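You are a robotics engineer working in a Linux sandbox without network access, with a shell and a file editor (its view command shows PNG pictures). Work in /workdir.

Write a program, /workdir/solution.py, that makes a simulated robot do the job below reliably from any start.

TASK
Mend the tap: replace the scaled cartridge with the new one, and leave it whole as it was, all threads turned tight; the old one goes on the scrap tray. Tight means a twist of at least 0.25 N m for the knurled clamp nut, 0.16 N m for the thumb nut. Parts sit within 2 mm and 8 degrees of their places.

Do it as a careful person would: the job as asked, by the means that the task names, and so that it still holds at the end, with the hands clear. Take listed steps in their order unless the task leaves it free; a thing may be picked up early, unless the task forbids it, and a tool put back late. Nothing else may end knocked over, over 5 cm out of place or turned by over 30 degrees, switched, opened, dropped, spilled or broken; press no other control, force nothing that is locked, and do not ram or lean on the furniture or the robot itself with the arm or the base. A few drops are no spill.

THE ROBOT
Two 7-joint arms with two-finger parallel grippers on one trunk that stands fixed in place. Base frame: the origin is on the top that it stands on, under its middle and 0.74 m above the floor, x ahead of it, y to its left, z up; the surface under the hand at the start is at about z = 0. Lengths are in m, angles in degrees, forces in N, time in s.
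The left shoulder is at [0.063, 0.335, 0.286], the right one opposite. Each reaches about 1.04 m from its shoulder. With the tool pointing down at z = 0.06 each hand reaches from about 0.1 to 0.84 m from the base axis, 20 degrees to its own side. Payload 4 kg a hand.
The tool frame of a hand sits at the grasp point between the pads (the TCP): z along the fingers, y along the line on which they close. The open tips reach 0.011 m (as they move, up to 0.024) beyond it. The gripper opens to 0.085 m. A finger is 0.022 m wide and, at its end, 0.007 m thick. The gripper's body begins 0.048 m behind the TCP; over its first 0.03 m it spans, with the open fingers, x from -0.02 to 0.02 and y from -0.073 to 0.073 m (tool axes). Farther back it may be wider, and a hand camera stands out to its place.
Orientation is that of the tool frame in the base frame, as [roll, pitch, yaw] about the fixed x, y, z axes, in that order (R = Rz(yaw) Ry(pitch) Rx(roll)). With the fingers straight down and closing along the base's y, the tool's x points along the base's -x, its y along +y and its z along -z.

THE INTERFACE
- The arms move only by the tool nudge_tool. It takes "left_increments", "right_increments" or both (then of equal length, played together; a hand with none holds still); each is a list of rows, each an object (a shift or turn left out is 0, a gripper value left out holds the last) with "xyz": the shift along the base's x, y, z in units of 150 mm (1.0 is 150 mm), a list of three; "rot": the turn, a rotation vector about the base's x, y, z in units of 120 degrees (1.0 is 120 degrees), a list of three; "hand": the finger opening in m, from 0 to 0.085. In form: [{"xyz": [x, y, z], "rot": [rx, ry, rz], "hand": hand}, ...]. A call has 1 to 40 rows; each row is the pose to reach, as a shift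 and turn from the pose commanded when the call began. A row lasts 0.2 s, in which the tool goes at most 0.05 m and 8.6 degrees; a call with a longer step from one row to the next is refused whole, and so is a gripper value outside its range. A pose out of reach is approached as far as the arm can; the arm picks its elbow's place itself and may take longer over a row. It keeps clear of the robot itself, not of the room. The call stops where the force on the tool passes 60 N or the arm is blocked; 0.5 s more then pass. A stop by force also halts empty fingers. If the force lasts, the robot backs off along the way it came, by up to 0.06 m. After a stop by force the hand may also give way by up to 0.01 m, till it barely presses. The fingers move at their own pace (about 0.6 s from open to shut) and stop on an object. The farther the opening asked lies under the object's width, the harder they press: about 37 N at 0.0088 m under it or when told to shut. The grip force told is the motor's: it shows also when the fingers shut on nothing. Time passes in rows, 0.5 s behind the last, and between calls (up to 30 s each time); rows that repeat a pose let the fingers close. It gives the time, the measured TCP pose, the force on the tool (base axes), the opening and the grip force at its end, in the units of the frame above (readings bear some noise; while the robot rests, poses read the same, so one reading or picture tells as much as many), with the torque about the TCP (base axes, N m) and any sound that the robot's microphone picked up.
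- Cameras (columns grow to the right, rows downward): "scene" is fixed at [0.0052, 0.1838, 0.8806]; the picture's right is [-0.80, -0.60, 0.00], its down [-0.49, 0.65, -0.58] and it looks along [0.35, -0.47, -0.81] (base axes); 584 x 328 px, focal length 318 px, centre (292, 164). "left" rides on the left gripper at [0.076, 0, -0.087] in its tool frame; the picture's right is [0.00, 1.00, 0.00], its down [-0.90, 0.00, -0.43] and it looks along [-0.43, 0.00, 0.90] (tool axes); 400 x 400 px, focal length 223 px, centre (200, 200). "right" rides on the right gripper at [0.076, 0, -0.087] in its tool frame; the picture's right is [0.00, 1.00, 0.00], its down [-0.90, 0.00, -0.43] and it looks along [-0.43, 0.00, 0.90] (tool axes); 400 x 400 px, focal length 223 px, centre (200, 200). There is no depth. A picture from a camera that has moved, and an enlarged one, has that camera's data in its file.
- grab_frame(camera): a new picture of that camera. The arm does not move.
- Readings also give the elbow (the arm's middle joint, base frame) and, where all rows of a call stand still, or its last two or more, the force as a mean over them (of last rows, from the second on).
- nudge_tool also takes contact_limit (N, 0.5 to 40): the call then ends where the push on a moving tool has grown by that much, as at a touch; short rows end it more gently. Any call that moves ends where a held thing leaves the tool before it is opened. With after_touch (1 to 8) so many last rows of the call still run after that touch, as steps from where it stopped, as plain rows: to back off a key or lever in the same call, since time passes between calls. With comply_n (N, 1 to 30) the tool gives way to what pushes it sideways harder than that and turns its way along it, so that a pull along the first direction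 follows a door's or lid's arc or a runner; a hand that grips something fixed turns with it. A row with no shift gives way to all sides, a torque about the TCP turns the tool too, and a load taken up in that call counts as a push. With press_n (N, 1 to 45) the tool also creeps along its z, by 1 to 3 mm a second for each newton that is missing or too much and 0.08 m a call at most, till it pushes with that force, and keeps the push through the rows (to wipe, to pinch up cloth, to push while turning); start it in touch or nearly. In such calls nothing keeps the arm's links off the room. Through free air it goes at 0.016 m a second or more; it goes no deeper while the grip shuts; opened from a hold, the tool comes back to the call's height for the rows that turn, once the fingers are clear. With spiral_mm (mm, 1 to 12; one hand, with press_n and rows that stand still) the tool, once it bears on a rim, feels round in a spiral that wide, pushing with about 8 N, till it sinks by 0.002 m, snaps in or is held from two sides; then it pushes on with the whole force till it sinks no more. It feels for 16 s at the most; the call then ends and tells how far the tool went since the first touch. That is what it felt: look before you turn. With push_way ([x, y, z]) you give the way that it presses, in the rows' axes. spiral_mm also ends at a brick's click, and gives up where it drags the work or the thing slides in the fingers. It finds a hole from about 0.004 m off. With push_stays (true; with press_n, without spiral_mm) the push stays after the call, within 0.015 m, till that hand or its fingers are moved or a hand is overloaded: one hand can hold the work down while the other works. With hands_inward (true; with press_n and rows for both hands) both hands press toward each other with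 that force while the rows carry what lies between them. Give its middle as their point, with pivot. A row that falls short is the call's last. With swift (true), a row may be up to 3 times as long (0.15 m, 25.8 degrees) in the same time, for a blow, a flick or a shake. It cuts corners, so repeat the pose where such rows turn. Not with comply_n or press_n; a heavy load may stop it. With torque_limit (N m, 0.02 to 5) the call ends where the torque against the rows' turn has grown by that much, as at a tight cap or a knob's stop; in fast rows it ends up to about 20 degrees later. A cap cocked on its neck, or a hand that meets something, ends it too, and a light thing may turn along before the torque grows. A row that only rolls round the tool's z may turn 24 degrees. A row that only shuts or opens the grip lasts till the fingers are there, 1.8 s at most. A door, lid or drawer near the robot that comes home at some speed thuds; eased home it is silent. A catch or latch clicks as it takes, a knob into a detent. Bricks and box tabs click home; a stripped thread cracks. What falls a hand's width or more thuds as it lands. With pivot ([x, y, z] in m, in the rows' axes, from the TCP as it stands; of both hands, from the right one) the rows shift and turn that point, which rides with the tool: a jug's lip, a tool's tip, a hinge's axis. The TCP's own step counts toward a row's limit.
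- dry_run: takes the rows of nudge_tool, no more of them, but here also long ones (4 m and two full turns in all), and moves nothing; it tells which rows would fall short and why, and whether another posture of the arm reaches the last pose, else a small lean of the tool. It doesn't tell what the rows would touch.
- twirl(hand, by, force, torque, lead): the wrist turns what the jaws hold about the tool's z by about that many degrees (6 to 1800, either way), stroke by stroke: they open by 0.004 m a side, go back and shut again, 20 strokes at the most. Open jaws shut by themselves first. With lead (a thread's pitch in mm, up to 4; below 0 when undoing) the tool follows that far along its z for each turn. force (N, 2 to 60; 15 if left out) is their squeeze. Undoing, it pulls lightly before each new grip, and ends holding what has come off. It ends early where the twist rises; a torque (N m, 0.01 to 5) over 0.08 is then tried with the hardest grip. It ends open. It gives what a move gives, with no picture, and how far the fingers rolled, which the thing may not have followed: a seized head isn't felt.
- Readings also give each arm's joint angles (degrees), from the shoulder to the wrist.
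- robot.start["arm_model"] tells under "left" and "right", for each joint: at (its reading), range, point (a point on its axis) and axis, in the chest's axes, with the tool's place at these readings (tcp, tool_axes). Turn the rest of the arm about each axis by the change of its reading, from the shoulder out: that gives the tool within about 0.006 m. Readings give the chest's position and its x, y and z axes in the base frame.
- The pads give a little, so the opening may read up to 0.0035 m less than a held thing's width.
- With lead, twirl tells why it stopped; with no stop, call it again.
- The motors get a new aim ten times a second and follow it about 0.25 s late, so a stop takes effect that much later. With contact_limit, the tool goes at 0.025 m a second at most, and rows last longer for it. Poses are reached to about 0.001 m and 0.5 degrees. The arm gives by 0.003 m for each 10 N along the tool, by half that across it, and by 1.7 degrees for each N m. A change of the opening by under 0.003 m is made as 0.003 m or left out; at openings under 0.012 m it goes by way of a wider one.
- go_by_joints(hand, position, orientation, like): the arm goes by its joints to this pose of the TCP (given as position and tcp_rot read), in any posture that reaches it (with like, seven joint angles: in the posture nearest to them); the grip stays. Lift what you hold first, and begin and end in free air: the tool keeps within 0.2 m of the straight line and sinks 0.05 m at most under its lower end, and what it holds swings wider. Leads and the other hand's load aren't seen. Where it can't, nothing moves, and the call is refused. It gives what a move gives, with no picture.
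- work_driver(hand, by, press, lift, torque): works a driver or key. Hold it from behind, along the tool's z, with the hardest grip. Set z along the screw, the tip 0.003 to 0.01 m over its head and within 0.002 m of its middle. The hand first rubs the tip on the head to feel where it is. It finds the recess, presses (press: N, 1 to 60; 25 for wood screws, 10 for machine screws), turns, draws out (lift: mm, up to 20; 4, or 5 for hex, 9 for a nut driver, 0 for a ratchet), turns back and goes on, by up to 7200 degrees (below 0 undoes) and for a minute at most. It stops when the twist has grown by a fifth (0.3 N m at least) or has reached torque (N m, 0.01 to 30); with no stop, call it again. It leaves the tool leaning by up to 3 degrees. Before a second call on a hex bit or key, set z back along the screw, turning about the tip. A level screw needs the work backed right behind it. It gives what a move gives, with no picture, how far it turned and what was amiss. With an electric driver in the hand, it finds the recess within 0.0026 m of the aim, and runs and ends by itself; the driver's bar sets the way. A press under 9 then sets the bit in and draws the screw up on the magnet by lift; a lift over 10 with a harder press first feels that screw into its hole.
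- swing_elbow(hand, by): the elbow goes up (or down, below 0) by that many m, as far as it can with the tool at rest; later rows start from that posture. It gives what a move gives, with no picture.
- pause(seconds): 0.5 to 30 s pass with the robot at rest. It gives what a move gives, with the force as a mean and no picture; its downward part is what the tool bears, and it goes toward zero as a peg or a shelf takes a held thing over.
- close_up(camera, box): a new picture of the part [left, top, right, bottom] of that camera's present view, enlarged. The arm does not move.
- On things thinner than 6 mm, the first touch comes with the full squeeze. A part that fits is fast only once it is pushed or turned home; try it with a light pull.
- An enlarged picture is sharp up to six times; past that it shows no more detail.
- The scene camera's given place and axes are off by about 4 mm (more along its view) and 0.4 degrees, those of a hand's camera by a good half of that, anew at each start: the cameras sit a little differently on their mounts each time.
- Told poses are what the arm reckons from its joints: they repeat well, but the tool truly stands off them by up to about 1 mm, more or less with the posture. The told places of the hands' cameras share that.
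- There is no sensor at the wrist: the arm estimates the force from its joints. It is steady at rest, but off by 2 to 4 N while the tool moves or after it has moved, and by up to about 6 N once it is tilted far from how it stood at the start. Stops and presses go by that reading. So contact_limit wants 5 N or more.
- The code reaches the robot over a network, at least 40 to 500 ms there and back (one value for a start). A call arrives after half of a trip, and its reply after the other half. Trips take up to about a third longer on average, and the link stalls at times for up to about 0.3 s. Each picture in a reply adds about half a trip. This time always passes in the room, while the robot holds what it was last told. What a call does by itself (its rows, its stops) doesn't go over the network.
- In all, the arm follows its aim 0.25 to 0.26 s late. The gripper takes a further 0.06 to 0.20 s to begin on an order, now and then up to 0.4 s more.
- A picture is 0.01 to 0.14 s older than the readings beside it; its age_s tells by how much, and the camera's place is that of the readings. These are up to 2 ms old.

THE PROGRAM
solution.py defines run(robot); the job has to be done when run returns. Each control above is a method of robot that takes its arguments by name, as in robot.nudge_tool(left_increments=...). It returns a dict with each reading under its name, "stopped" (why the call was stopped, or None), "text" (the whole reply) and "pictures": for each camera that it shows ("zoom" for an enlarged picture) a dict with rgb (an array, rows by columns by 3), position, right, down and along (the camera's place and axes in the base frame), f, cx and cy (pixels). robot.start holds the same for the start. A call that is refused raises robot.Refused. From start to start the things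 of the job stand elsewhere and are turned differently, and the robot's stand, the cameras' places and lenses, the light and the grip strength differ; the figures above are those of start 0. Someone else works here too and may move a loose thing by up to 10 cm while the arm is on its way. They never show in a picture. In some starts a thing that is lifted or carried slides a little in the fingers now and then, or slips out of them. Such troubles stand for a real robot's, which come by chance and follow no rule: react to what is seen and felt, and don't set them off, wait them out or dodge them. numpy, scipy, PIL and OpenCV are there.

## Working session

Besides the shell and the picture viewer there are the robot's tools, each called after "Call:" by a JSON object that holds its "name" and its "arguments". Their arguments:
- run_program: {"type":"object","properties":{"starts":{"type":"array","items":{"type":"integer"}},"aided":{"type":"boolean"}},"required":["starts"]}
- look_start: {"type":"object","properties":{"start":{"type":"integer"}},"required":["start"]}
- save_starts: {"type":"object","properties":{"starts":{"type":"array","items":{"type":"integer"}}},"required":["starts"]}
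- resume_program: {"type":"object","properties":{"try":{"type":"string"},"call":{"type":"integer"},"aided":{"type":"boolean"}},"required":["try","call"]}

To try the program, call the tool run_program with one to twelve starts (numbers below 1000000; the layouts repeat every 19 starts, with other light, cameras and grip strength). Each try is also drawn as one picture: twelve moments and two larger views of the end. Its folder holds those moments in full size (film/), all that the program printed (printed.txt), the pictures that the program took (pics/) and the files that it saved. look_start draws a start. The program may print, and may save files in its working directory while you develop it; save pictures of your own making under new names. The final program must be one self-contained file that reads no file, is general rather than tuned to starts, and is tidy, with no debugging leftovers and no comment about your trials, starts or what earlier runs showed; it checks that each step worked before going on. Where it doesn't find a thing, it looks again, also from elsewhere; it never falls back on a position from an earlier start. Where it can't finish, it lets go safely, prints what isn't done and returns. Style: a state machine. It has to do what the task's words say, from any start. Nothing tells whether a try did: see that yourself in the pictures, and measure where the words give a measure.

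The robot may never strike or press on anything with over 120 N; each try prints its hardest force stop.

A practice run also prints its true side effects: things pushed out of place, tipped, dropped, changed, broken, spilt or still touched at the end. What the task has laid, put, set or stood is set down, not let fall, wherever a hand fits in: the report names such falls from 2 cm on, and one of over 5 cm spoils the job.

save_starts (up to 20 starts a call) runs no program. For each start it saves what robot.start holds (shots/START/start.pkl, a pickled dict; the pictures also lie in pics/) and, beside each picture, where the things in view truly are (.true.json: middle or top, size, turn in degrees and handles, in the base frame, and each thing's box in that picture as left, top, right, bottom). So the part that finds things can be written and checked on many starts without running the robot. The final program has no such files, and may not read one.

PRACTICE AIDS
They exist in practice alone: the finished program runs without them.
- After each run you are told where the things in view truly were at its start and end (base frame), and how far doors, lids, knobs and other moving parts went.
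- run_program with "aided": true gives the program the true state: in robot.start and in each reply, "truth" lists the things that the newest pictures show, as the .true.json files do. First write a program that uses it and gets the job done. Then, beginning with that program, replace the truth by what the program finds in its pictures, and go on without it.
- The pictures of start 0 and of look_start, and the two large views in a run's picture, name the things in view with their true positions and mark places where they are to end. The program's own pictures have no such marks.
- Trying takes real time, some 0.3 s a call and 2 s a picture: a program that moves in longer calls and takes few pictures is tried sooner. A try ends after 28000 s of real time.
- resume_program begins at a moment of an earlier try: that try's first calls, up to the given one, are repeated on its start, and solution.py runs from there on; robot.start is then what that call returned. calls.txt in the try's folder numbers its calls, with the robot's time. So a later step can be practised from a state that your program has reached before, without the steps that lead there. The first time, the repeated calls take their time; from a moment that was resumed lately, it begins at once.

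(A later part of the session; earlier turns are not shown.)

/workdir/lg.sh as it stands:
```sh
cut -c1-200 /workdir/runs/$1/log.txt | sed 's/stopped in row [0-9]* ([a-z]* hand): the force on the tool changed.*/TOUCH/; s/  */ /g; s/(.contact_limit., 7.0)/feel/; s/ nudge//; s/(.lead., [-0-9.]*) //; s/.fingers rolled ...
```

```bash
cd /workdir && for r in runs/026*; do echo -n "${r#*start}: holds $(grep -c push_stays $r/log.txt) searches $(grep -c '== .* search' $r/log.txt) $(grep -o "heard': '[a-z ,]*" $r/log.txt | cut -c10- | tr '\n' ' ') cpu$(tail -1 $r/log.txt | cut -c8-); "; done; echo; sh lg.sh 026_start9 | sed -n '/fasten clamp/,/fetch dome/p' | grep 'twirl\|torque_limit\|==\|measure' | sed "s/('by', 540) ('force', 30) ('torque', 0.38)//; s/F \[[^]]*\]//" | cut -c1-150 | head -30; sh lg.sh 026_start11 | grep dry | sed 's/[0-9.]\+/N/g' | cut -c1-110| sort | uniq -c | sort -rn | head -3; sh lg.sh 026_start11 | grep -v dry | tail -12;  sh lg.sh 026_start12 | grep dry | tail -3; for r in runs/026*; do grep "torque_limit', 0.[23]" $r/log.txt | sed 's/.*limit.,//; s/\[.*\] M/ M/; s/stopped in//; s/(.* hand).*//' | tr '\n' ';' | cut -c1-150; done
```

```text
1: holds 1 searches 1 pop  cpu 46; 10: holds 1 searches 1 pop  cpu 45; 11: holds 2 searches 1 pop  cpu 92; 12: holds 1 searches 1 pop  cpu 43; 13: holds 2 searches 1 pop snap  cpu 61; 2: holds 2 searches 1 pop snap  cpu 63; 3: holds 2 searches 3 pop snap  cpu 76; 4: holds 2 searches 1 pop snap  cpu 60; 5: holds 2 searches 1 pop snap  cpu 62; 7: holds 2 searches 1 pop snap  cpu 61; 8: holds 2 searches 1 pop snap  cpu 63; 9: holds 2 searches 2 pop snap  cpu 71; 
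== #341 t578 fasten clamp nut
 #346 l twirl  [258.1 -89.1 140.5]  M0.02 w60.5 {540.0, 'strokes': 4}
 #350 l twirl  [258.1 -88.2 140.8]  M0.09 w60.5 {540.0, 'strokes': 4}
 #352 l twirl  [258.8 -88.8 140.8]  M0.11 w60.5 {540.0, 'strokes': 4}
 #354 l twirl  [258.8 -88.4 140.2]  M0.05 w60.5 {540.0, 'strokes': 4}
 #358 l twirl  [258.8 -88.6 140.7]  M-0.01 w60.5 {540.0, 'strokes': 4}
 #360 l twirl  [258.7 -88.2 139.6]  M0.03 w60.5 {540.0, 'strokes': 4}
 #364 l twirl  [258.7 -89. 139.6]  M-0.05 w60.5 {540.0, 'strokes': 4}
== #367 t888 recover clamp nut
== #369 t892 search clamp nut
 measure fit p[58, 59] 0.57 [259. -89.1 116.4] y-178.4 l11.0 1.0s
== #389 t918 take_off clamp nut
== #399 t939 set_on clamp nut
== #413 t959 fasten clamp nut
 #422 l twirl  [258.5 -88.8 138.9]  M-0.07 w59.5 {540.0, 'strokes': 4}
 #424 l twirl  [258.8 -88.9 136.4]  M-0.02 w58.4 {540.0, 'strokes': 4}
 #428 l twirl  [259.5 -88.3 136.1]  M-0.06 w58.4 the twist at the wrist rose to the torque asked for {1.0, 
 #433 l ('torque_limit', 0.38) [257.8 -88.3 136.2]  M-0.15 w40.0 stopped in row 13 (left hand): the torque grew by the amount asked; th 
 measure fit p[65, 66] 0.65 [259. -88.3 108.6] y-178.7 l0.3 1.0s
== #441 t1087 fetch dome cover
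    290  dry left hand would fall short: row N, N (row N: the arm would meet the other arm; short by N m and N degrees
     27  dry left hand would fall short: row N (row N: the arm would meet the other arm; short by N m and N degrees; n
     22  dry left hand would fall short: row N (row N: the arm would meet the robot's body; short by N m and N degrees
 grip [-10.83 0.09 47.03] pitch 20.1 spin -121.9 -> [-11.13 0.39 46.84] pitch 20.1 spin -121.2 None
 #1062 l feel [321.4 -66.8 55. ] F [-1.3 1. 0.3] M-0.03 w24.5 
 #1063 l feel [320.6 -66.8 47. ] F [-2.2 0.5 2. ] M0.02 w24.5 TOUCH
 check_place fit p[116] 0.28 [325.8 -70.6 -0.9] y-160.6 l0.4 0.2s
== #1068 t1006 fetch scaled cartridge
 check_place fit p[117] 0.48 [325.9 -70.3 -0.9] y-160.2 l0.4 0.3s
 #1081 l feel [321.3 -66.7 47.1] F [ 0. -0.6 1.6] M0.15 w41.1 
 #1082 l [321.2 -66.7 46.8] F [-0.1 -0.3 1.7] M0.16 w24.5 
== #1083 t1017 give_up scaled cartridge
 #1086 l feel [320.6 -66.8 54.2] F [0.4 0. 0.8] M-0.05 w24.5 
 #1087 l feel [320.5 -66.8 46.8] F [0.3 1.5 0.5] M-0.08 w24.5 TOUCH
END cpu 92
 dry right hand would fall short: row 3 (row 3: the arm would meet the other arm; short by 0.088 m and 0.0 degrees; no clear posture re
 dry right hand would fall short: row 3 (row 3: the arm would meet the other arm; short by 0.078 m and 0.0 degrees; no clear posture re
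 dry right hand would fall short: row 3 (row 3: the arm would meet the other arm; short by 0.088 m and 0.0 degrees; no clear posture re
 0.38)  M0.03 w39.6  row 26 ; 0.26)  M0.06 w24.9  row 4 ;
 0.38)  M0.04 w39.6  row 23 ; 0.26)  M-0.11 w24.8  row 3 ;
 0.38)  M0.14 w39.1  row 29 ; 0.26)  M0.08 w24.8  row 3 ;
 0.38)  M-0.13 w39.3  row 29 ; 0.26)  M0.11 w24.0  row 12 ;
 0.38)  M-0.23 w39.9  row 5 ; 0.26)  M-0.08 w24.4  row 5 ;
 0.38)  M0.60 w40.3  ; 0.38)  M0.27 w39.3  row 5 ; 0.26)  M0.05 w24.7  row 3 ;
 0.38)  M0.25 w40.0  row 4 ; 0.26)  M0.22 w24.1  row 9 ;
 0.38)  M-0.15 w40.0  row 13 ; 0.26)  M-0.02 w24.8  row 4 ;
```

```bash
cd /workdir && ls && wc -l src/*.py && cat mk.py && cat src/00_head.py src/10_models.py
```

```text
dev
ed.py
lg.sh
mk.py
mont.py
pics
pv.py
runs
shots
solution.py
src
start0
tools_list.py
v
  102 src/00_head.py
  219 src/10_models.py
  129 src/20_view.py
  142 src/22_fit.py
   48 src/25_dots.py
  170 src/30_arm.py
   88 src/40_bench.py
  371 src/50_skills.py
  443 src/60_job.py
 1712 total
import sys,glob,base64,zlib
s=''.join(open(f).read() for f in sorted(glob.glob('/workdir/src/*.py')))
a=sys.argv[1:]
if a[:1]!=['final']:
    s+=open('/workdir/dev/hook.py').read()
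    for x in a:
        if x.endswith('.py'): s+=open(x).read()
    a=[x for x in a if not x.endswith('.py')]
    if a: s+='\nRESUME=(%s,%r)\n'%(a[1],base64.b64encode(zlib.compress(open('/workdir/runs/%s/s%s.pkl'%tuple(a[:2]),'rb').read())))
compile(s,'s','exec');open('/workdir/solution.py','w').write(s)
"""Replace the cartridge of a mixer tap with a two-armed robot.

The arm farther from the tap does the work; the nearer one holds the tap's board
down while push fits are pulled. Parts are located by fitting their outlines to
pictures of the hand camera, which is first calibrated on the lever's two dots.
Lengths are in m, angles in degrees, poses are 4 x 4 matrices in the base frame.
"""
from collections import Counter
from contextlib import suppress
from dataclasses import dataclass, field, replace
from functools import partial
from itertools import islice, product

import cv2
import numpy as np
from scipy import ndimage
from scipy.optimize import least_squares
from scipy.spatial import KDTree
from scipy.spatial.transform import Rotation

MM = 0.001
UP = np.array([0.0, 0.0, 1.0])


class Trouble(Exception):
    """A step did not work, but may be tried again."""


# ---------------------------------------------------------------- geometry

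def wrap(angle):
    return (angle + 180.0) % 360.0 - 180.0


def heading(angle):
    return np.array([np.cos(np.radians(angle)), np.sin(np.radians(angle)), 0.0])


def bearing(vector):
    return float(np.degrees(np.arctan2(vector[1], vector[0])))


def norm(vectors):
    return np.linalg.norm(vectors, axis=-1)


def unit(vectors):
    return vectors / np.maximum(norm(vectors), 1e-12)[..., None]


def pose(position=(0, 0, 0), turn=(0, 0, 0)):
    """The pose with this position and this rotation vector."""
    matrix = np.eye(4)
    matrix[:3, :3] = Rotation.from_rotvec(np.array(turn, float), degrees=True).as_matrix()
    matrix[:3, 3] = position
    return matrix


def inverse(frame):
    return np.linalg.inv(frame)


def apply(frame, points):
    return np.asarray(points) @ frame[:3, :3].T + frame[:3, 3]


def shifted(frame, offset):
    moved = frame.copy()
    moved[:3, 3] += offset
    return moved


def at_height(frame, z):
    return shifted(frame, UP * (z - frame[2, 3]))


def turn_of(frame):
    return Rotation.from_matrix(frame[:3, :3]).as_rotvec(degrees=True)


def lean_of(frame):
    """Angle between the frame's z and the vertical."""
    return float(np.degrees(np.arccos(np.clip(frame[2, 2], -1, 1))))


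def on_its_side(frame):
    return 45 < lean_of(frame) < 135


def yaw_of(frame):
    """The turn about the vertical that is left when the lean is taken out."""
    return bearing([frame[0, 0] + frame[1, 1], frame[1, 0] - frame[0, 1]])


FLIP = pose(turn=(180, 0, 0))


def tool_pose(position, azimuth, tilt=0.0):
    """Fingers down, the camera toward azimuth; a tilt swings the tips toward the camera's side."""
    return pose(position, UP * azimuth) @ FLIP @ pose(turn=(0, tilt, 0))


# ---------------------------------------------------------------- the things

# Hue, its tolerance and the least saturation of the colours that are looked for.
HUES = {"red": (0, 12, 0.4), "blue": (212, 22, 0.3), "brass": (45, 12, 0.45), "wood": (34, 13, 0.22)}


def no_points():
    return np.zeros((0, 3))


@dataclass
class Shape:
    """What a camera can see of a thing: sharp edges, silhouettes and colours."""

    points: np.ndarray = field(default_factory=no_points)
    tangents: np.ndarray = field(default_factory=no_points)
    silhouettes: list = field(default_factory=list)  # each gives points and tangents for an eye
    solids: list = field(default_factory=list)  # each tells which points lie inside
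    paints: list = field(default_factory=list)  # colour name, points

    def __add__(self, other):
        return Shape(np.vstack([self.points, other.points]), np.vstack([self.tangents, other.tangents]),
                     self.silhouettes + other.silhouettes, self.solids + other.solids, self.paints + other.paints)

    def moved(self, frame):
        back = inverse(frame)

        def carried(points, tangents):
            return apply(frame, points), tangents @ frame[:3, :3].T

        return Shape(*carried(self.points, self.tangents),
                     [lambda eye, rim=rim: carried(*rim(apply(back, eye))) for rim in self.silhouettes],
                     [lambda points, test=test: test(apply(back, points)) for test in self.solids],
                     [(name, apply(frame, points)) for name, points in self.paints])

    def contains(self, points):
        return np.any([test(points) for test in self.solids], axis=0)

    def without(self, other):
        keep = ~other.contains(self.points)
        return Shape(self.points[keep], self.tangents[keep], self.silhouettes,
                     [lambda points: self.contains(points) & ~other.contains(points)], self.paints)

    def unhidden(self, points, eye):
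        steps = np.r_[0.6:44:1.3, 44:150:5] * MM
        return ~self.contains(points[:, None] + steps[:, None] * unit(eye - points)[:, None]).any(1)

    def outline(self, eye, every=1):
        """Points and tangents of the edges and silhouettes that show from a place."""
        pieces = [(self.points, self.tangents)] + [rim(eye) for rim in self.silhouettes]
        points, tangents = (np.vstack(arrays)[::every] for arrays in zip(*pieces))
        seen = self.unhidden(points, eye)
        return points[seen], tangents[seen]


def spokes(angles):
    return np.column_stack([np.cos(angles), np.sin(angles), np.zeros(len(angles))])


# The makers of shapes take millimetres.

def ring(radius, height):
    outward = spokes(np.linspace(0, 2 * np.pi, int(5 * radius) + 6, endpoint=False))
    return Shape((outward * radius + UP * height) * MM, np.cross(UP, outward))


def rings(*sizes):
    return sum((ring(*size) for size in sizes), Shape())


def lines(*corners, pitch=1.2):
    shape = Shape()
    for start, end in zip(np.array(corners[:-1], float), np.array(corners[1:], float)):
        count = max(int(norm(end - start) / pitch), 2)
        points = start + (end - start) * (np.arange(count)[:, None] + 0.5) / count
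        shape += Shape(points * MM, np.tile(unit(end - start), (count, 1)))
    return shape


def oblong(x0, x1, half_width, z, pitch=1.2):
    return lines(*[(x, side * half_width, z) for x, side in ((x0, -1), (x1, -1), (x1, 1), (x0, 1), (x0, -1))], pitch=pitch)


def block(x0, x1, half_width, z0, z1):
    low, high = np.array([x0, -half_width, z0]) + 0.15, np.array([x1, half_width, z1]) - 0.15
    return Shape(solids=[lambda points: np.all((points > low * MM) & (points < high * MM), axis=-1)])


def turned(*profile, bore=((-1, 0),)):
    """A solid of revolution from its (radius, height) corners, of which the first two make its steep wall."""
    (radii, heights), (bore_radii, bore_heights) = np.array(profile, float).T, np.array(bore, float).T
    levels = np.arange(heights[0] + 0.6, heights[1], 1.2)[:, None, None]

    def inside(points):
        radius, height = np.hypot(points[..., 0], points[..., 1]) / MM, points[..., 2] / MM
        return ((height > heights[0] + 0.15) & (height < heights[-1] - 0.15)
                & (radius < np.interp(height, heights, radii) - 0.2)
                & (radius > np.interp(height, bore_heights, bore_radii) + 0.2))

    def flanks(eye):
        spread = np.arccos(min(radii[0] * MM / max(norm(eye[:2]), 1e-6), 1))
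        sides = spokes(np.arctan2(eye[1], eye[0]) + [-spread, spread])
        points = (sides * np.interp(levels, heights, radii) + levels * UP).reshape(-1, 3)
        return points * MM, np.tile(UP, (len(points), 1))

    return Shape(silhouettes=[flanks], solids=[inside])


def shoulder(radius, height, rounding):
    """The silhouette of a rounded top edge whose centre of curvature runs on a ring."""
    core = ring(radius, height)
    outward = np.cross(core.tangents, UP)

    def horizon(eye):
        away, below = ((core.points - eye) * outward).sum(1), height * MM - eye[2]
        slope = np.arctan2(below, away) + np.arccos(np.maximum(-rounding * MM / np.hypot(away, below), -1))
        points = core.points + rounding * MM * (outward * np.cos(slope)[:, None] + UP * np.sin(slope)[:, None])
        keep = (slope > 0) & (slope < np.pi / 2)
        return points[keep], core.tangents[keep]

    return Shape(silhouettes=[horizon])


def painted(colour, shape):
    return Shape(paints=[(colour, shape.points[::3])])


def tray(colour, length, width, height, floor):
    x, y = length / 2, width / 2
    return (block(-x, x, y, -1, height).without(block(7 - x, x - 7, y - 7, floor, 99)) + oblong(-x, x, y, height, 2)
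            + painted(colour, oblong(20 - x, x - 20, y - 20, floor, 3)))


DOT_RADIUS, DOT_SPACING = 2.5 * MM, 8.06 * MM
DOTS = np.array([[0.0278, -DOT_SPACING / 2, 0.0143], [0.0278, DOT_SPACING / 2, 0.0143]])  # red, blue
BOARD_TOP, TRAY_FLOOR = 0.030, 0.004

# Each part's origin is the middle of its underside; x points along the key, the handle or the spout.
THUMB_NUT_SHAPE = (turned((12.2, 0), (12.4, 10.6), (10.5, 14.2)) + rings((12.2, 0), (10.5, 14.2), (2.7, 0))
                   + shoulder(12.3, 10.6, 0.1) + painted("black", rings((12.4, 5), (12, 12), (1.5, -0.1))))
HANDLE = (block(17, 92, 8.5, -8, 0) + lines((19, -9, -1.5), (91, -9, -1.5)) + lines((19, 9, -1.5), (91, 9, -1.5))
          + lines((92.5, -7, -1), (92.5, 7, -1)) + lines((91, -2, -8), (91, 2, -8))).moved(pose((0, 0, 0.0114), (0, -6, 0)))
LEVER_SHAPE = (turned((19.4, 0), (19.4, 12.1), (18, 14)).without(block(-5.1, 5.1, 5.1, -1, 15)) + HANDLE
               + rings((19.4, 0), (19.4, 12.1), (18, 14)) + oblong(-4.8, 4.8, 4.8, 14, 0.6) + oblong(-4.8, 4.8, 4.8, 0, 0.6)
               + sum(((ring(2.5, 0.1) + painted(colour, ring(1, 0.1))).moved(pose(place, (0, -6, 0)))
                      for colour, place in zip(("red", "blue"), DOTS)), Shape()))
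DOME_SHAPE = (turned((23.5, 0), (23.5, 26.8), (22.2, 31.5), (18.7, 35), (15, 35.5), bore=((20.5, 32), (9.7, 32.4)))
              + rings((23.5, 0), (20.5, 0), (9.7, 35.5), (9.7, 32.4)) + shoulder(14, 26.8, 9.5))
CLAMP_NUT_SHAPE = (turned((20.2, 0), (20.2, 22.5), (18.7, 25), bore=((16.5, 21.9), (9.4, 22)))
                   + rings((20.2, 0), (16.5, 0), (18.7, 25), (9.4, 25), (9.4, 22)) + shoulder(20.1, 22.5, 0.1)
                   + painted("brass", rings((14, 25.1), (20.3, 16), (18.3, -0.1))))
SPINDLE = (turned((9, 34), (9, 42)) + turned((2.5, 55.4), (2.5, 63), (1.5, 64)) + rings((9, 34), (9, 42), (1.5, 64))
           + block(-4.4, 4.4, 4.4, 42, 55.4) + oblong(-4.4, 4.4, 4.4, 55.4, 0.6) + oblong(-4.4, 4.4, 4.4, 42, 0.6)
           + sum((lines((x, y, 42), (x, y, 55.4)) for x, y in product((-4.4, 4.4), repeat=2)), Shape())
           + painted("brass", oblong(-4.6, 4.6, 4.6, 49, 0.4)))
KEY = (block(12, 15.7, 2.7, 2, 19.3) + oblong(12.3, 15.7, 2.7, 19.3, 0.5)
       + sum((lines((15.7, y, 6), (15.7, y, 19.3), pitch=0.6) for y in (-2.7, 2.7)), Shape()))
OLD_CARTRIDGE_SHAPE = turned((12.5, 0), (12.5, 34)) + rings((12.5, 1), (12.5, 34)) + SPINDLE + KEY
NEW_CARTRIDGE_SHAPE = (OLD_CARTRIDGE_SHAPE + rings((12.5, 4), (12.5, 7)) + painted("blue", rings((12.6, 14), (10.7, 34.1)))
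                       + painted("red", lines((15.8, 0, 6), (15.8, 0, 19.4), (13, 0, 19.4), pitch=0.4)))
BODY_SHAPE = ((turned((23.4, 90), (23.4, 102), bore=((12.9, 0),))
               + turned((16.3, 102), (16.3, 114.5), (15.7, 116), bore=((12.8, 114.8), (13.6, 116)))
               + rings((23.4, 102), (15.7, 116), (13.6, 116), (12.8, 114.8))).without(block(10, 18, 3.7, 95, 120))
              + sum((lines((16, y, 102), (16, y, 115), (13, y, 116)) for y in (-3.45, 3.45)), Shape()))
BOARD_SHAPE = (block(-75, 105, 67.5, 0, 30) + oblong(-73.7, 103, 65.7, 29.7, 2.5) + painted("wood", oblong(-65, 95, 56, 30.5, 4))
               + block(-24, 24, 24, 29, 91) + block(0, 118, 15, 50, 92))
WHOLE_TAP_SHAPE = BOARD_SHAPE + (HANDLE + rings((18, 14), (11, 27))).moved(pose(UP * 0.138))
SCRAP_TRAY_SHAPE, SPARES_TRAY_SHAPE = tray("red", 130, 100, 28, 4), tray("blue", 160, 110, 11, 4)
LEAFLET_SHAPE = (block(-305, 0, 210, -120, 0) + oblong(-303, -3, 210, 0, 4)
                 + oblong(-102, -33, 44, 0, 2).moved(pose((0, 0.159, 0)))).moved(pose(turn=(0, 62, 0)))


@dataclass(eq=False)
class Part:
    """A part of the tap and how it is handled."""

    name: str
    shape: Shape
    seat: float  # height of its underside when it is home
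    height: float
    width: float  # between the fingers
    grip: tuple  # the lowest place on it that the finger tips may reach
    leans: tuple = (0, 90, 180)  # the turns about its y at which it rests on a flat top, the upright one first
    ride: float = 0.0  # how far above its seat it rests until it is screwed or pressed home
    keyed: bool = False
    push_fit: bool = False
    pitch: float = 0.0  # of its thread, in mm
    torque: float = 0.0  # to tighten it, in N m

    def middle(self, place):
        return apply(place, (self.grip[0], 0, self.height / 2))

    def levels(self, place):
        return apply(place, self.shape.points)[:, 2]

    def laid(self, frame, spot):
        """The part turned like this frame, resting with its middle over a spot."""
        return shifted(frame, spot - np.r_[self.middle(frame)[:2], self.levels(frame).min()])

    def lies(self, spot, step):
        """Every way in which it can rest over a spot, in steps of so much yaw."""
        frames = [pose(turn=(0, lean, 0)) for lean in self.leans]
        if self is LEVER:
            frames += [pose(turn=(0, 6.5, 0)) @ pose(turn=(roll, 0, 0)) for roll in (-90, 90)]
        return [self.laid(each, spot) for frame in frames
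                for each in yawed(frame, range(0, 360, step) if self.keyed or on_its_side(frame) else [0])]


THUMB_NUT = Part("thumb nut", THUMB_NUT_SHAPE, 0.152, 0.014, 0.024, (0, 0, 0.0025), ride=0.003, pitch=0.8, torque=0.26)
LEVER = Part("lever", LEVER_SHAPE, 0.138, 0.014, 0.018, (0.033, 0, 0.0035), (10, 183.5), keyed=True)
DOME = Part("dome cover", DOME_SHAPE, 0.102, 0.0355, 0.0476, (0, 0, 0.011), ride=0.002, push_fit=True)
CLAMP_NUT = Part("clamp nut", CLAMP_NUT_SHAPE, 0.108, 0.025, 0.040, (0, 0, 0.004), ride=0.005, pitch=1.5, torque=0.38)
OLD_CARTRIDGE, NEW_CARTRIDGE = (
    Part(name, shape, 0.096, 0.064, 0.025, (0, 0, 0.022), (0, 90), keyed=True, push_fit=True)
    for name, shape in (("scaled cartridge", OLD_CARTRIDGE_SHAPE), ("new cartridge", NEW_CARTRIDGE_SHAPE)))
COVERS = [CLAMP_NUT, DOME, LEVER, THUMB_NUT]
MENDED = [NEW_CARTRIDGE] + COVERS
HANDLE_END = np.array([0.075, 0, 0.0153])
SPINDLE_TOP, COLLAR_TOP = 0.160, 0.116
```

```bash
cd /workdir && cat src/50_skills.py
```

```text
# ---------------------------------------------------------------- seeing and handling

SEEN, FOUND = 0.24, 0.33  # the least score of a fit that confirms a place, and of one that finds a lost part
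MARGINS = (0.012, 0.005, 0.001)
ROLLS = sorted(range(-140, 141, 20), key=abs)
LEAST_TILT, MOST_TILT = -40, 66  # of a hand whose tips are at the table
PAD = 0.008  # from the finger tips to the middle of the grip
SPARE = 0.016  # how much wider than a part the fingers open


def pinch(part, point, azimuth, tilt, lowest=0.0):
    """The tool pose with the middle of the grip at a point, or so far over it that the tips stay above a height."""
    tool = tool_pose(point, azimuth, tilt)
    tool = at_height(tool, max(point[2], lowest + PAD * abs(tool[2, 2]) + 0.011 * abs(tool[2, 0])))
    return tool @ pose(UP * (PAD - tip_reach(part.width)))


def upright_tilt(grip):
    """The tool's tilt at which a held part is upright."""
    return bearing([-grip[2, 2], grip[0, 2]])


def squared(part, grip):
    """A part's pose in the tool frame after the flat pads have closed on it."""
    pitched = pose(turn=(0, -upright_tilt(grip), 0)) @ FLIP
    spin = yaw_of(inverse(pitched) @ grip)
    return shifted(pitched @ pose(turn=UP * (180 * round(spin / 180) if part is LEVER else spin)), grip[:3, 3] * (1, 0, 1))


def resting_tilt(part, grip):
    """The most upright way in which the hand can lay a held part down: its index in part.leans, and the tool's tilt."""
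    senses = [np.sign(grip[1, 1])] if part is LEVER else [1, -1]
    options = [(index, wrap(upright_tilt(grip) + sense * lean)) for index, lean in enumerate(part.leans) for sense in senses]
    index, tilt = min(options, key=lambda option: abs(option[1] - np.clip(option[1], LEAST_TILT - 6, MOST_TILT + 6)))
    return index, float(np.clip(tilt, LEAST_TILT, MOST_TILT))


def lift_to_clear(part, place, tool):
    """How far the hand has to rise for its tips to be well above a part."""
    return part.levels(place).max() + 0.018 - apply(tool, hand_points(part.width, 0))[:, 2].min()


def gap_between(hold, tool):
    """How close the working hand comes to the helping one."""
    return KDTree(apply(hold, hand_points(OPEN, 0))).query(apply(tool, hand_points(0.06, 0)))[0].min()


def backed_off(tool):
    return shifted(tool, UP * 0.08 + 0.06 * heading(azimuth_of(tool)))


def first(options):
    return next(iter(options), None)


class Fitter:
    """The robot's skills: looking for things, and taking them from one place to another."""

    def __init__(self, robot):
        self.arm, self.helper = sorted((Arm(robot, name) for name in ("left", "right")), key=lambda arm: abs(arm.tool[1, 3]))
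        self.bench = Bench()
        self.held, self.grip = None, None  # the part in the fingers and its pose in the tool frame
        self.steadying = False

    # ---- getting about

    def travel(self, goal, opening=None, within=3 * MM, arm=None):
        """Go to a pose, passing over whatever is in the way."""
        arm = arm or self.arm
        points = hand_points(max(arm.opening, opening or 0), 0.014)
        if self.held and arm is self.arm:
            load = apply(self.grip, self.held.shape.points[::6])
            points = np.vstack([points] + [load + (x, y, 0.014) for x, y in product((-0.012, 0.012), repeat=2)])

        def blocked(tool):
            placed = apply(arm.drawn_in(tool), points)
            return placed[:, 2].min() < 0 or self.bench.fills(placed).any()

        way = [arm.tool] + arm.route([goal], 0.035)
        heights = []
        for tool in way:
            while tool[2, 3] < 0.4 and blocked(tool):
                tool = shifted(tool, UP * 0.015)
            heights.append(tool[2, 3])
        lifts = np.array(heights) - [tool[2, 3] for tool in way]
        heights = np.maximum(heights, ndimage.maximum_filter1d(np.where(lifts > 0, heights, 0), 3))
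        way = [arm.drawn_in(at_height(tool, height)) for tool, height in zip(way, heights)]
        arm.move(*way, goal, opening=opening, within=within)

    def rest(self, arm):
        side = np.sign(arm.shoulder[1])
        goal = tool_pose((0.17, side * 0.64, 0.38), side * 70)
        aside = np.array([0.38, side * 0.45, 0.38])
        if arm.miss(goal) > 0.02:
            roll = np.clip(arm.azimuth - arm.bearing_to(aside), -130, 130)
            self.travel(tool_pose(aside, arm.bearing_to(aside) + roll), within=0.02, arm=arm)
            self.travel(goal, OPEN, within=0.02, arm=arm)

    def upright_tools(self, point, rolls=ROLLS, tilts=(0, 20, 40, -20)):
        return [tool_pose(point, self.arm.bearing_to(point) + roll, tilt) for tilt in tilts for roll in rolls]

    def go_look(self, target, tools, slants=(25,), distances=(0.18, 0.22, 0.27, 0.33), opening=None):
        """Bring the camera before a point, with the tool turned like the first of these poses that will do."""
        for tool, distance, slant in product(tools, distances, slants):
            goal = self.arm.viewpoint(target, tool, distance, slant)
            lower = shifted(goal, -UP * (0.045 if self.held else 0.02))
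            if self.arm.suits(goal) and self.bench.has_room(lower, OPEN, 0.01) and self.arm.reaches(goal):
                self.travel(goal, opening)
                return True
        return False

    # ---- looking

    def survey(self, ahead=0.36):
        """Whole pictures of the table from three places."""
        views = []
        for across in np.sign(self.arm.shoulder[1]) * np.array([0.22, 0.03, -0.16]):
            self.travel(self.arm.drawn_in(tool_pose((ahead, across, 0.37), 0)), None if self.held else OPEN, within=0.02)
            views.append(self.arm.look())
        return views

    def two_views(self, target, size):
        """Enlarged pictures of a point from both sides, as far as the arm gets there."""
        sides = sorted(((70, 40, 100, 10), (-70, -40, -100, -10)), key=lambda rolls: -rolls[0] * self.arm.roll(self.arm.tool))
        return [self.arm.look(target, size) for rolls in sides
                if self.go_look(target, self.upright_tools(target, rolls), (25, 45), opening=OPEN)]

    def find_tray(self, name, shape, views, around, reach):
        frames = [frame for tile in grid(reach - 0.1, 0.2) for frame in yawed(pose(around * (1, 1, 0) + tile), range(0, 180, 12))]
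        score, frame = hunt(views, shape, frames, grid(0.11, 9 * MM), 6 * MM, 12)[0]
        if score > 0.2:
            self.bench.fixtures[name] = shape, frame
        return score > 0.2

    def check_scrap_tray(self, tools):
        spot = self.bench.fixtures["scrap tray"][1][:3, 3]
        self.go_look(spot, tools + self.upright_tools(spot), (0,), (0.25, 0.3, 0.35))
        if not self.find_tray("scrap tray", SCRAP_TRAY_SHAPE, [self.arm.look()], spot, 0.1):
            self.bench.charted = False
            raise Trouble("the scrap tray is not where it was")

    def check_tap(self):
        """Locate the tap's board and then its top from where the hand is; tells how many of the two were seen."""
        bench = self.bench
        score, board = hunt([self.arm.look()], BOARD_SHAPE, yawed(bench.tap, (-8, -4, 0, 4, 8)), grid(0.02, 4 * MM), 3 * MM, 4, 3)[0]
        if score < SEEN:
            return 0
        bench.tap = board
        score, tap = fit([self.arm.look(bench.top(), 0.085)], bench.top_shape(), [board], grid(5 * MM, MM), SLIDE)
        if score < 0.2:
            return 1
        bench.tap = tap
        return 2

    def locate_tap(self, tools, slants=(25,), opening=None):
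        """Locate the tap from close by, and look for it anew if it has been moved."""
        for enough in (2, 1):
            top = self.bench.top()
            if self.go_look(top, tools + self.upright_tools(top), slants, opening=opening) and self.check_tap() >= enough:
                return
            frames = yawed(self.bench.tap, range(-60, 61, 6))
            self.bench.tap = hunt(self.survey(), BOARD_SHAPE, frames, grid(0.15, 7.5 * MM), 5 * MM, 6)[0][1]
        raise Trouble("the tap is not where it was")

    def check_grip(self):
        """See how the held part sits between the fingers."""
        part, tool = self.held, self.arm.tool
        place = tool @ self.grip
        view = self.arm.look(apply(place, UP * part.height / 2), max(0.065, 1.5 * part.height, 1.7 * part.width))
        pivot = pose(UP * (tip_reach(part.width) - PAD))
        frames = [tool @ pivot @ pose(turn=(0, pitch, 0)) @ inverse(pivot) @ self.grip for pitch in range(-30, 31, 5)]
        sliding = [np.r_[tool[:3, 0], 0, 0, 0], np.r_[tool[:3, 2], 0, 0, 0], np.r_[0, 0, 0, tool[:3, 1]]]
        across = [np.r_[unit(np.cross(place[:3, 3] - view.eye, tool[:3, 1])), 0, 0, 0]]
        spinning = [np.r_[0, 0, 0, place[:3, 2]], np.r_[tool[:3, 1], 0, 0, 0]] if part.keyed else []
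        unmoved = refine([view], part.shape, place, across + spinning)
        slid = fit([view], part.shape, frames, grid(0.014, MM, tool[:3, 0], tool[:3, 2]), sliding + spinning)
        score, place = slid if slid[0] > 1.15 * unmoved[0] else unmoved
        if score > SEEN:
            self.grip = inverse(tool) @ place

    def check_place(self, part, tools, slants=(25,)):
        """Tells whether a part still lies about where it should, and notes just where."""
        place = self.bench.places[part]
        middle = part.middle(place)
        self.go_look(middle, tools + self.upright_tools(middle), slants, opening=part.width + SPARE)
        view = self.arm.look(middle, 0.13 if part is LEVER else 0.085)
        score, place = fit([view], part.shape, yawed(place, range(-8, 9, 4)), grid(0.012, MM))
        if score > SEEN:
            self.bench.places[part] = place
        return score > SEEN

    def measure(self, part):
        """(score, pose) of a part on top of the tap, seen from two sides."""
        seat = self.bench.seat(part)
        below = sum((other.shape.moved(pose(UP * other.seat)) for other in self.bench.stack if other is not part), BODY_SHAPE)
        seated = replace(part, shape=part.shape + Shape(solids=below.moved(pose(-UP * part.seat)).solids))
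        views = self.two_views(apply(seat, UP * (0.6 * part.height + 0.005)), 0.095)
        frames = [shifted(seat, UP * raised) for raised in np.arange(0, 0.03, 1.5 * MM)]
        straight = fit(views, seated.shape, frames, grid(5 * MM, MM), FREE if part.keyed else FREE[:5])
        return straight if straight[0] > FOUND else best_first([straight, fit_leaning(views, seated, straight[1])])[0]

    def examine(self, part, middle):
        """(score, pose) of a part that lies anyhow near a point, seen from two sides."""
        views = self.two_views(middle, 0.15 if part is LEVER else 0.11)
        spot = self.bench.floor(middle)
        offsets = self.bench.floor(spot + grid(0.024, 3 * MM)) - spot
        place = hunt(views, part.shape, part.lies(spot, 12), offsets, 2 * MM, 12)[0][1]
        flat = fit(views, part.shape, spun(part, place), grid(MM, MM), FREE[[0, 1, 2, 5]])
        leaning = fit_leaning(views, part, place)
        return leaning if leaning[0] > 1.15 * flat[0] else flat

    def look_round(self, part, around):
        """The pose of a part that lies within 0.12 m of a point, or None."""
        if not self.go_look(around, self.upright_tools(around), (10, 35), (0.3, 0.36, 0.42), OPEN):
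            return None
        view = self.arm.look(around, 0.3)
        spots = self.bench.open_spots(around, 0.12, view.eye)
        offsets = np.vstack([around, spots[view.shows(spots)]]) - around
        likely = distinct(hunt([view], part.shape, part.lies(around, 15), offsets, 2.5 * MM, 15, 12), 0.03)
        closer = (self.examine(part, part.middle(place)) for score, place in likely[:2] if score > 0.19)
        return first(place for score, place in closer if score > FOUND and not self.bench.fills(part.middle(place)))

    # ---- choosing grasps and places

    def grasps(self, part, place, tilts):
        """Tool poses that grip a part across its width, however it lies."""
        lean = lean_of(place)
        point = apply(place, HANDLE_END if part is LEVER and lean > 90 else part.grip + UP * PAD)
        lowest = max(self.bench.floor(point)[2] + 1.5 * MM, apply(place, part.grip)[2] if lean < 45 else 0)
        if part is LEVER or 15 < lean < 165:
            azimuths = bearing(place[:, 0 if part is LEVER else 2]) + np.array([180, 0])
        else:
            azimuths = self.arm.bearing_to(point) + np.array(ROLLS)
        tools = [pinch(part, point, azimuth, tilt, lowest) for tilt in tilts for azimuth in azimuths]
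        if part is LEVER:
            tools = tools[::2] + tools[1::2]  # first those whose camera looks at the hub
        return [tool for tool in tools if self.arm.suits(tool)]

    def usable(self, part, tool, margin, but=()):
        """Whether the hand can come down to this pose and open there."""
        way = [shifted(tool, UP * lift) for lift in (0.05, 0.025, 0)]
        return (all(self.arm.suits(each) and self.bench.has_room(each, part.width + SPARE, margin, (part, *but)) for each in way[::-1])
                and self.arm.reaches(way[0], tool))

    def first_usable(self, part, tools, but=()):
        return first(tool for margin in MARGINS for tool in tools if self.usable(part, tool, margin, but))

    def laying(self, part, grip, spot, rolls=ROLLS):
        """Tool poses that lay a held part down over a spot, as upright as the grip allows."""
        tool = tool_pose(spot, 0, resting_tilt(part, grip)[1])
        tool = part.laid(tool @ grip, np.zeros(3)) @ inverse(grip)
        tool = shifted(tool, UP * max(0, 0.5 * MM - apply(tool, hand_points(part.width, 0))[:, 2].min()))
        return [pose(spot, UP * (self.arm.bearing_to(spot) + roll)) @ tool for roll in rolls]

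    def scrap_pose(self, grip):
        """A tool pose that lays the old cartridge into the scrap tray, or None."""
        spots = apply(self.bench.fixtures["scrap tray"][1], [(x, 0, TRAY_FLOOR) for x in (0, -0.02, 0.02)])
        return self.first_usable(OLD_CARTRIDGE, [tool for spot in spots for tool in self.laying(OLD_CARTRIDGE, grip, spot, ROLLS[:11])])

    def mounting_pose(self, part, grip):
        """A tool pose that sets a part on the tap, or None."""
        seat = self.bench.seat(part, part.ride)
        tools = [frame @ inverse(grip) for frame in yawed(seat, [0] if part.keyed else range(0, 360, 20))]
        tools = sorted(tools, key=lambda tool: abs(self.arm.roll(tool) - 40)) if abs(upright_tilt(grip)) < 28 else []
        return self.first_usable(part, tools, ["tap"])

    def parking_poses(self, part, grip):
        """Tool poses that lay a part on bare table, with room round it and not far from the tap."""
        room = self.bench.elbow_room()
        span = norm((GROUND - self.arm.shoulder)[..., :2])
        cost = (norm(GROUND - self.bench.tap[:3, 3]) - 6 * np.minimum(room, 0.085)
                + 3 * np.maximum(np.abs(span - 0.47) - 0.11, 0) + 2 * np.maximum(0.17 - GROUND[..., 0], 0))
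        cost[room < 0.025] = np.inf
        hand, load = hand_points(part.width + SPARE, 0), apply(grip, part.shape.points)

        def room_at(points):
            return sample(room, (points[points[:, 2] < 0.04] - GROUND[0, 0])[:, 1::-1] / CELL).min(initial=1)

        for _ in range(120):
            if np.isinf(cost.min()):
                return
            spot = GROUND[np.unravel_index(cost.argmin(), cost.shape)]
            cost[norm(GROUND - spot) < 0.025] = np.inf
            for tool in self.laying(part, grip, spot):
                if room_at(apply(tool, load)) > 0.012 and room_at(apply(tool, hand)) > 0 and self.usable(part, tool, MARGINS[0]):
                    yield tool

    def righting_grasps(self, part, place):
        """Grasps of a fallen part after which it can be laid down more upright."""
        if part is LEVER:
            return [tool for tool in self.grasps(part, place, (60, 52, -36)) if tool[:3, 2] @ place[:3, 0] < 0]
        now = np.abs(np.array(part.leans) - lean_of(place)).argmin()
        return [tool for tool in self.grasps(part, place, (0, -15, 15, -30, 30, -37, -24, 45, 60, 53))
                if resting_tilt(part, inverse(tool) @ place)[0] < now]

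    def holding_pose(self, grasps):
        """The other hand's pose for pressing the board down, with a finger on either side of the tap's body."""
        helper, tap = self.helper, self.bench.tap
        side = np.sign((helper.shoulder - self.arm.shoulder) @ tap[:3, 1])
        for margin, tilt, angle in product(MARGINS, (-38, -32), (60, 50, 70, 40, 80, 30, 90, 105, 120)):
            azimuth = yaw_of(tap) + side * (180 - angle)
            hold = tool_pose(tap[:3, 3] + 0.022 * heading(azimuth) + UP * BOARD_TOP, azimuth, tilt) @ pose((-0.011, 0, -0.011))
            way = [backed_off(hold), hold]
            if (helper.suits(hold) and all(self.bench.has_room(each, OPEN, margin, ["tap"]) for each in way)
                    and any(gap_between(hold, tool) > margin for tool in grasps) and helper.reaches(*way)):
                return hold
        raise Trouble("the other hand cannot get at the board")

    # ---- gripping and letting go

    def reach_for(self, part, place, tool):
        """Bring the open fingers down round a part."""
        self.travel(shifted(tool, UP * lift_to_clear(part, place, tool)), part.width + SPARE, within=0.6 * MM)
        if self.arm.feel(tool, step=4 * MM) and self.arm.miss(tool) > 2.5 * MM:
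            raise Trouble("the fingers met something on their way down")

    def close_on(self, part):
        self.arm.set_fingers(0.0)
        if abs(self.arm.opening - part.width) > 4 * MM:
            raise Trouble("the fingers did not close on it")
        self.arm.least_opening = part.width - 6 * MM

    def comes_along(self):
        """Pull lightly on what the fingers grip; tells whether it follows."""
        before = self.arm.force[2]
        resisted = self.arm.feel(shifted(self.arm.tool, UP * 0.01), step=0.8 * MM)
        return not resisted and self.arm.force[2] > min(before, 0) - 8

    def now_holding(self, part, grip):
        self.held, self.grip = part, squared(part, grip)
        self.bench.places.pop(part, None)
        if part in self.bench.stack:
            self.bench.stack.remove(part)

    def let_go(self):
        """Open the fingers and lift them off the part."""
        part, arm = self.held, self.arm
        self.held = None
        if on_its_side(arm.tool @ self.grip):
            arm.set_fingers(part.width + 4 * MM)
        arm.set_fingers(part.width + SPARE)
        arm.rise(lift_to_clear(part, arm.tool @ self.grip, arm.tool), step=0.015)

    def touch_down(self, tool):
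        """Lower the held part till it meets the top that it should meet at this pose."""
        self.travel(shifted(tool, UP * 0.04))
        if self.arm.feel(shifted(tool, UP * 8 * MM), step=4 * MM):
            raise Trouble("it touched down too early")
        if not self.arm.feel(shifted(tool, -UP * 0.012), step=1.5 * MM):
            raise Trouble("it did not touch down")

    def leave_lying(self):
        place = self.arm.tool @ self.grip
        self.bench.places[self.held] = self.held.laid(place, self.bench.floor(self.held.middle(place)))
        self.let_go()

    def steady_tap(self, tool):
        self.steadying = True
        self.travel(backed_off(tool), OPEN, arm=self.helper)
        self.helper.move(shifted(tool, UP * 0.012), step=0.02)
        if not self.helper.feel(shifted(tool, -UP * 0.008)) or self.helper.miss(tool) > 7 * MM:
            raise Trouble("the other hand did not meet the board")
        self.helper.press(40, push_stays=True)

    def leave_tap(self):
        if self.steadying:
            self.steadying = False
            self.helper.move(shifted(self.helper.tool, UP * 0.012), backed_off(self.helper.tool), step=0.02, within=0.025)
            self.rest(self.helper)
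```

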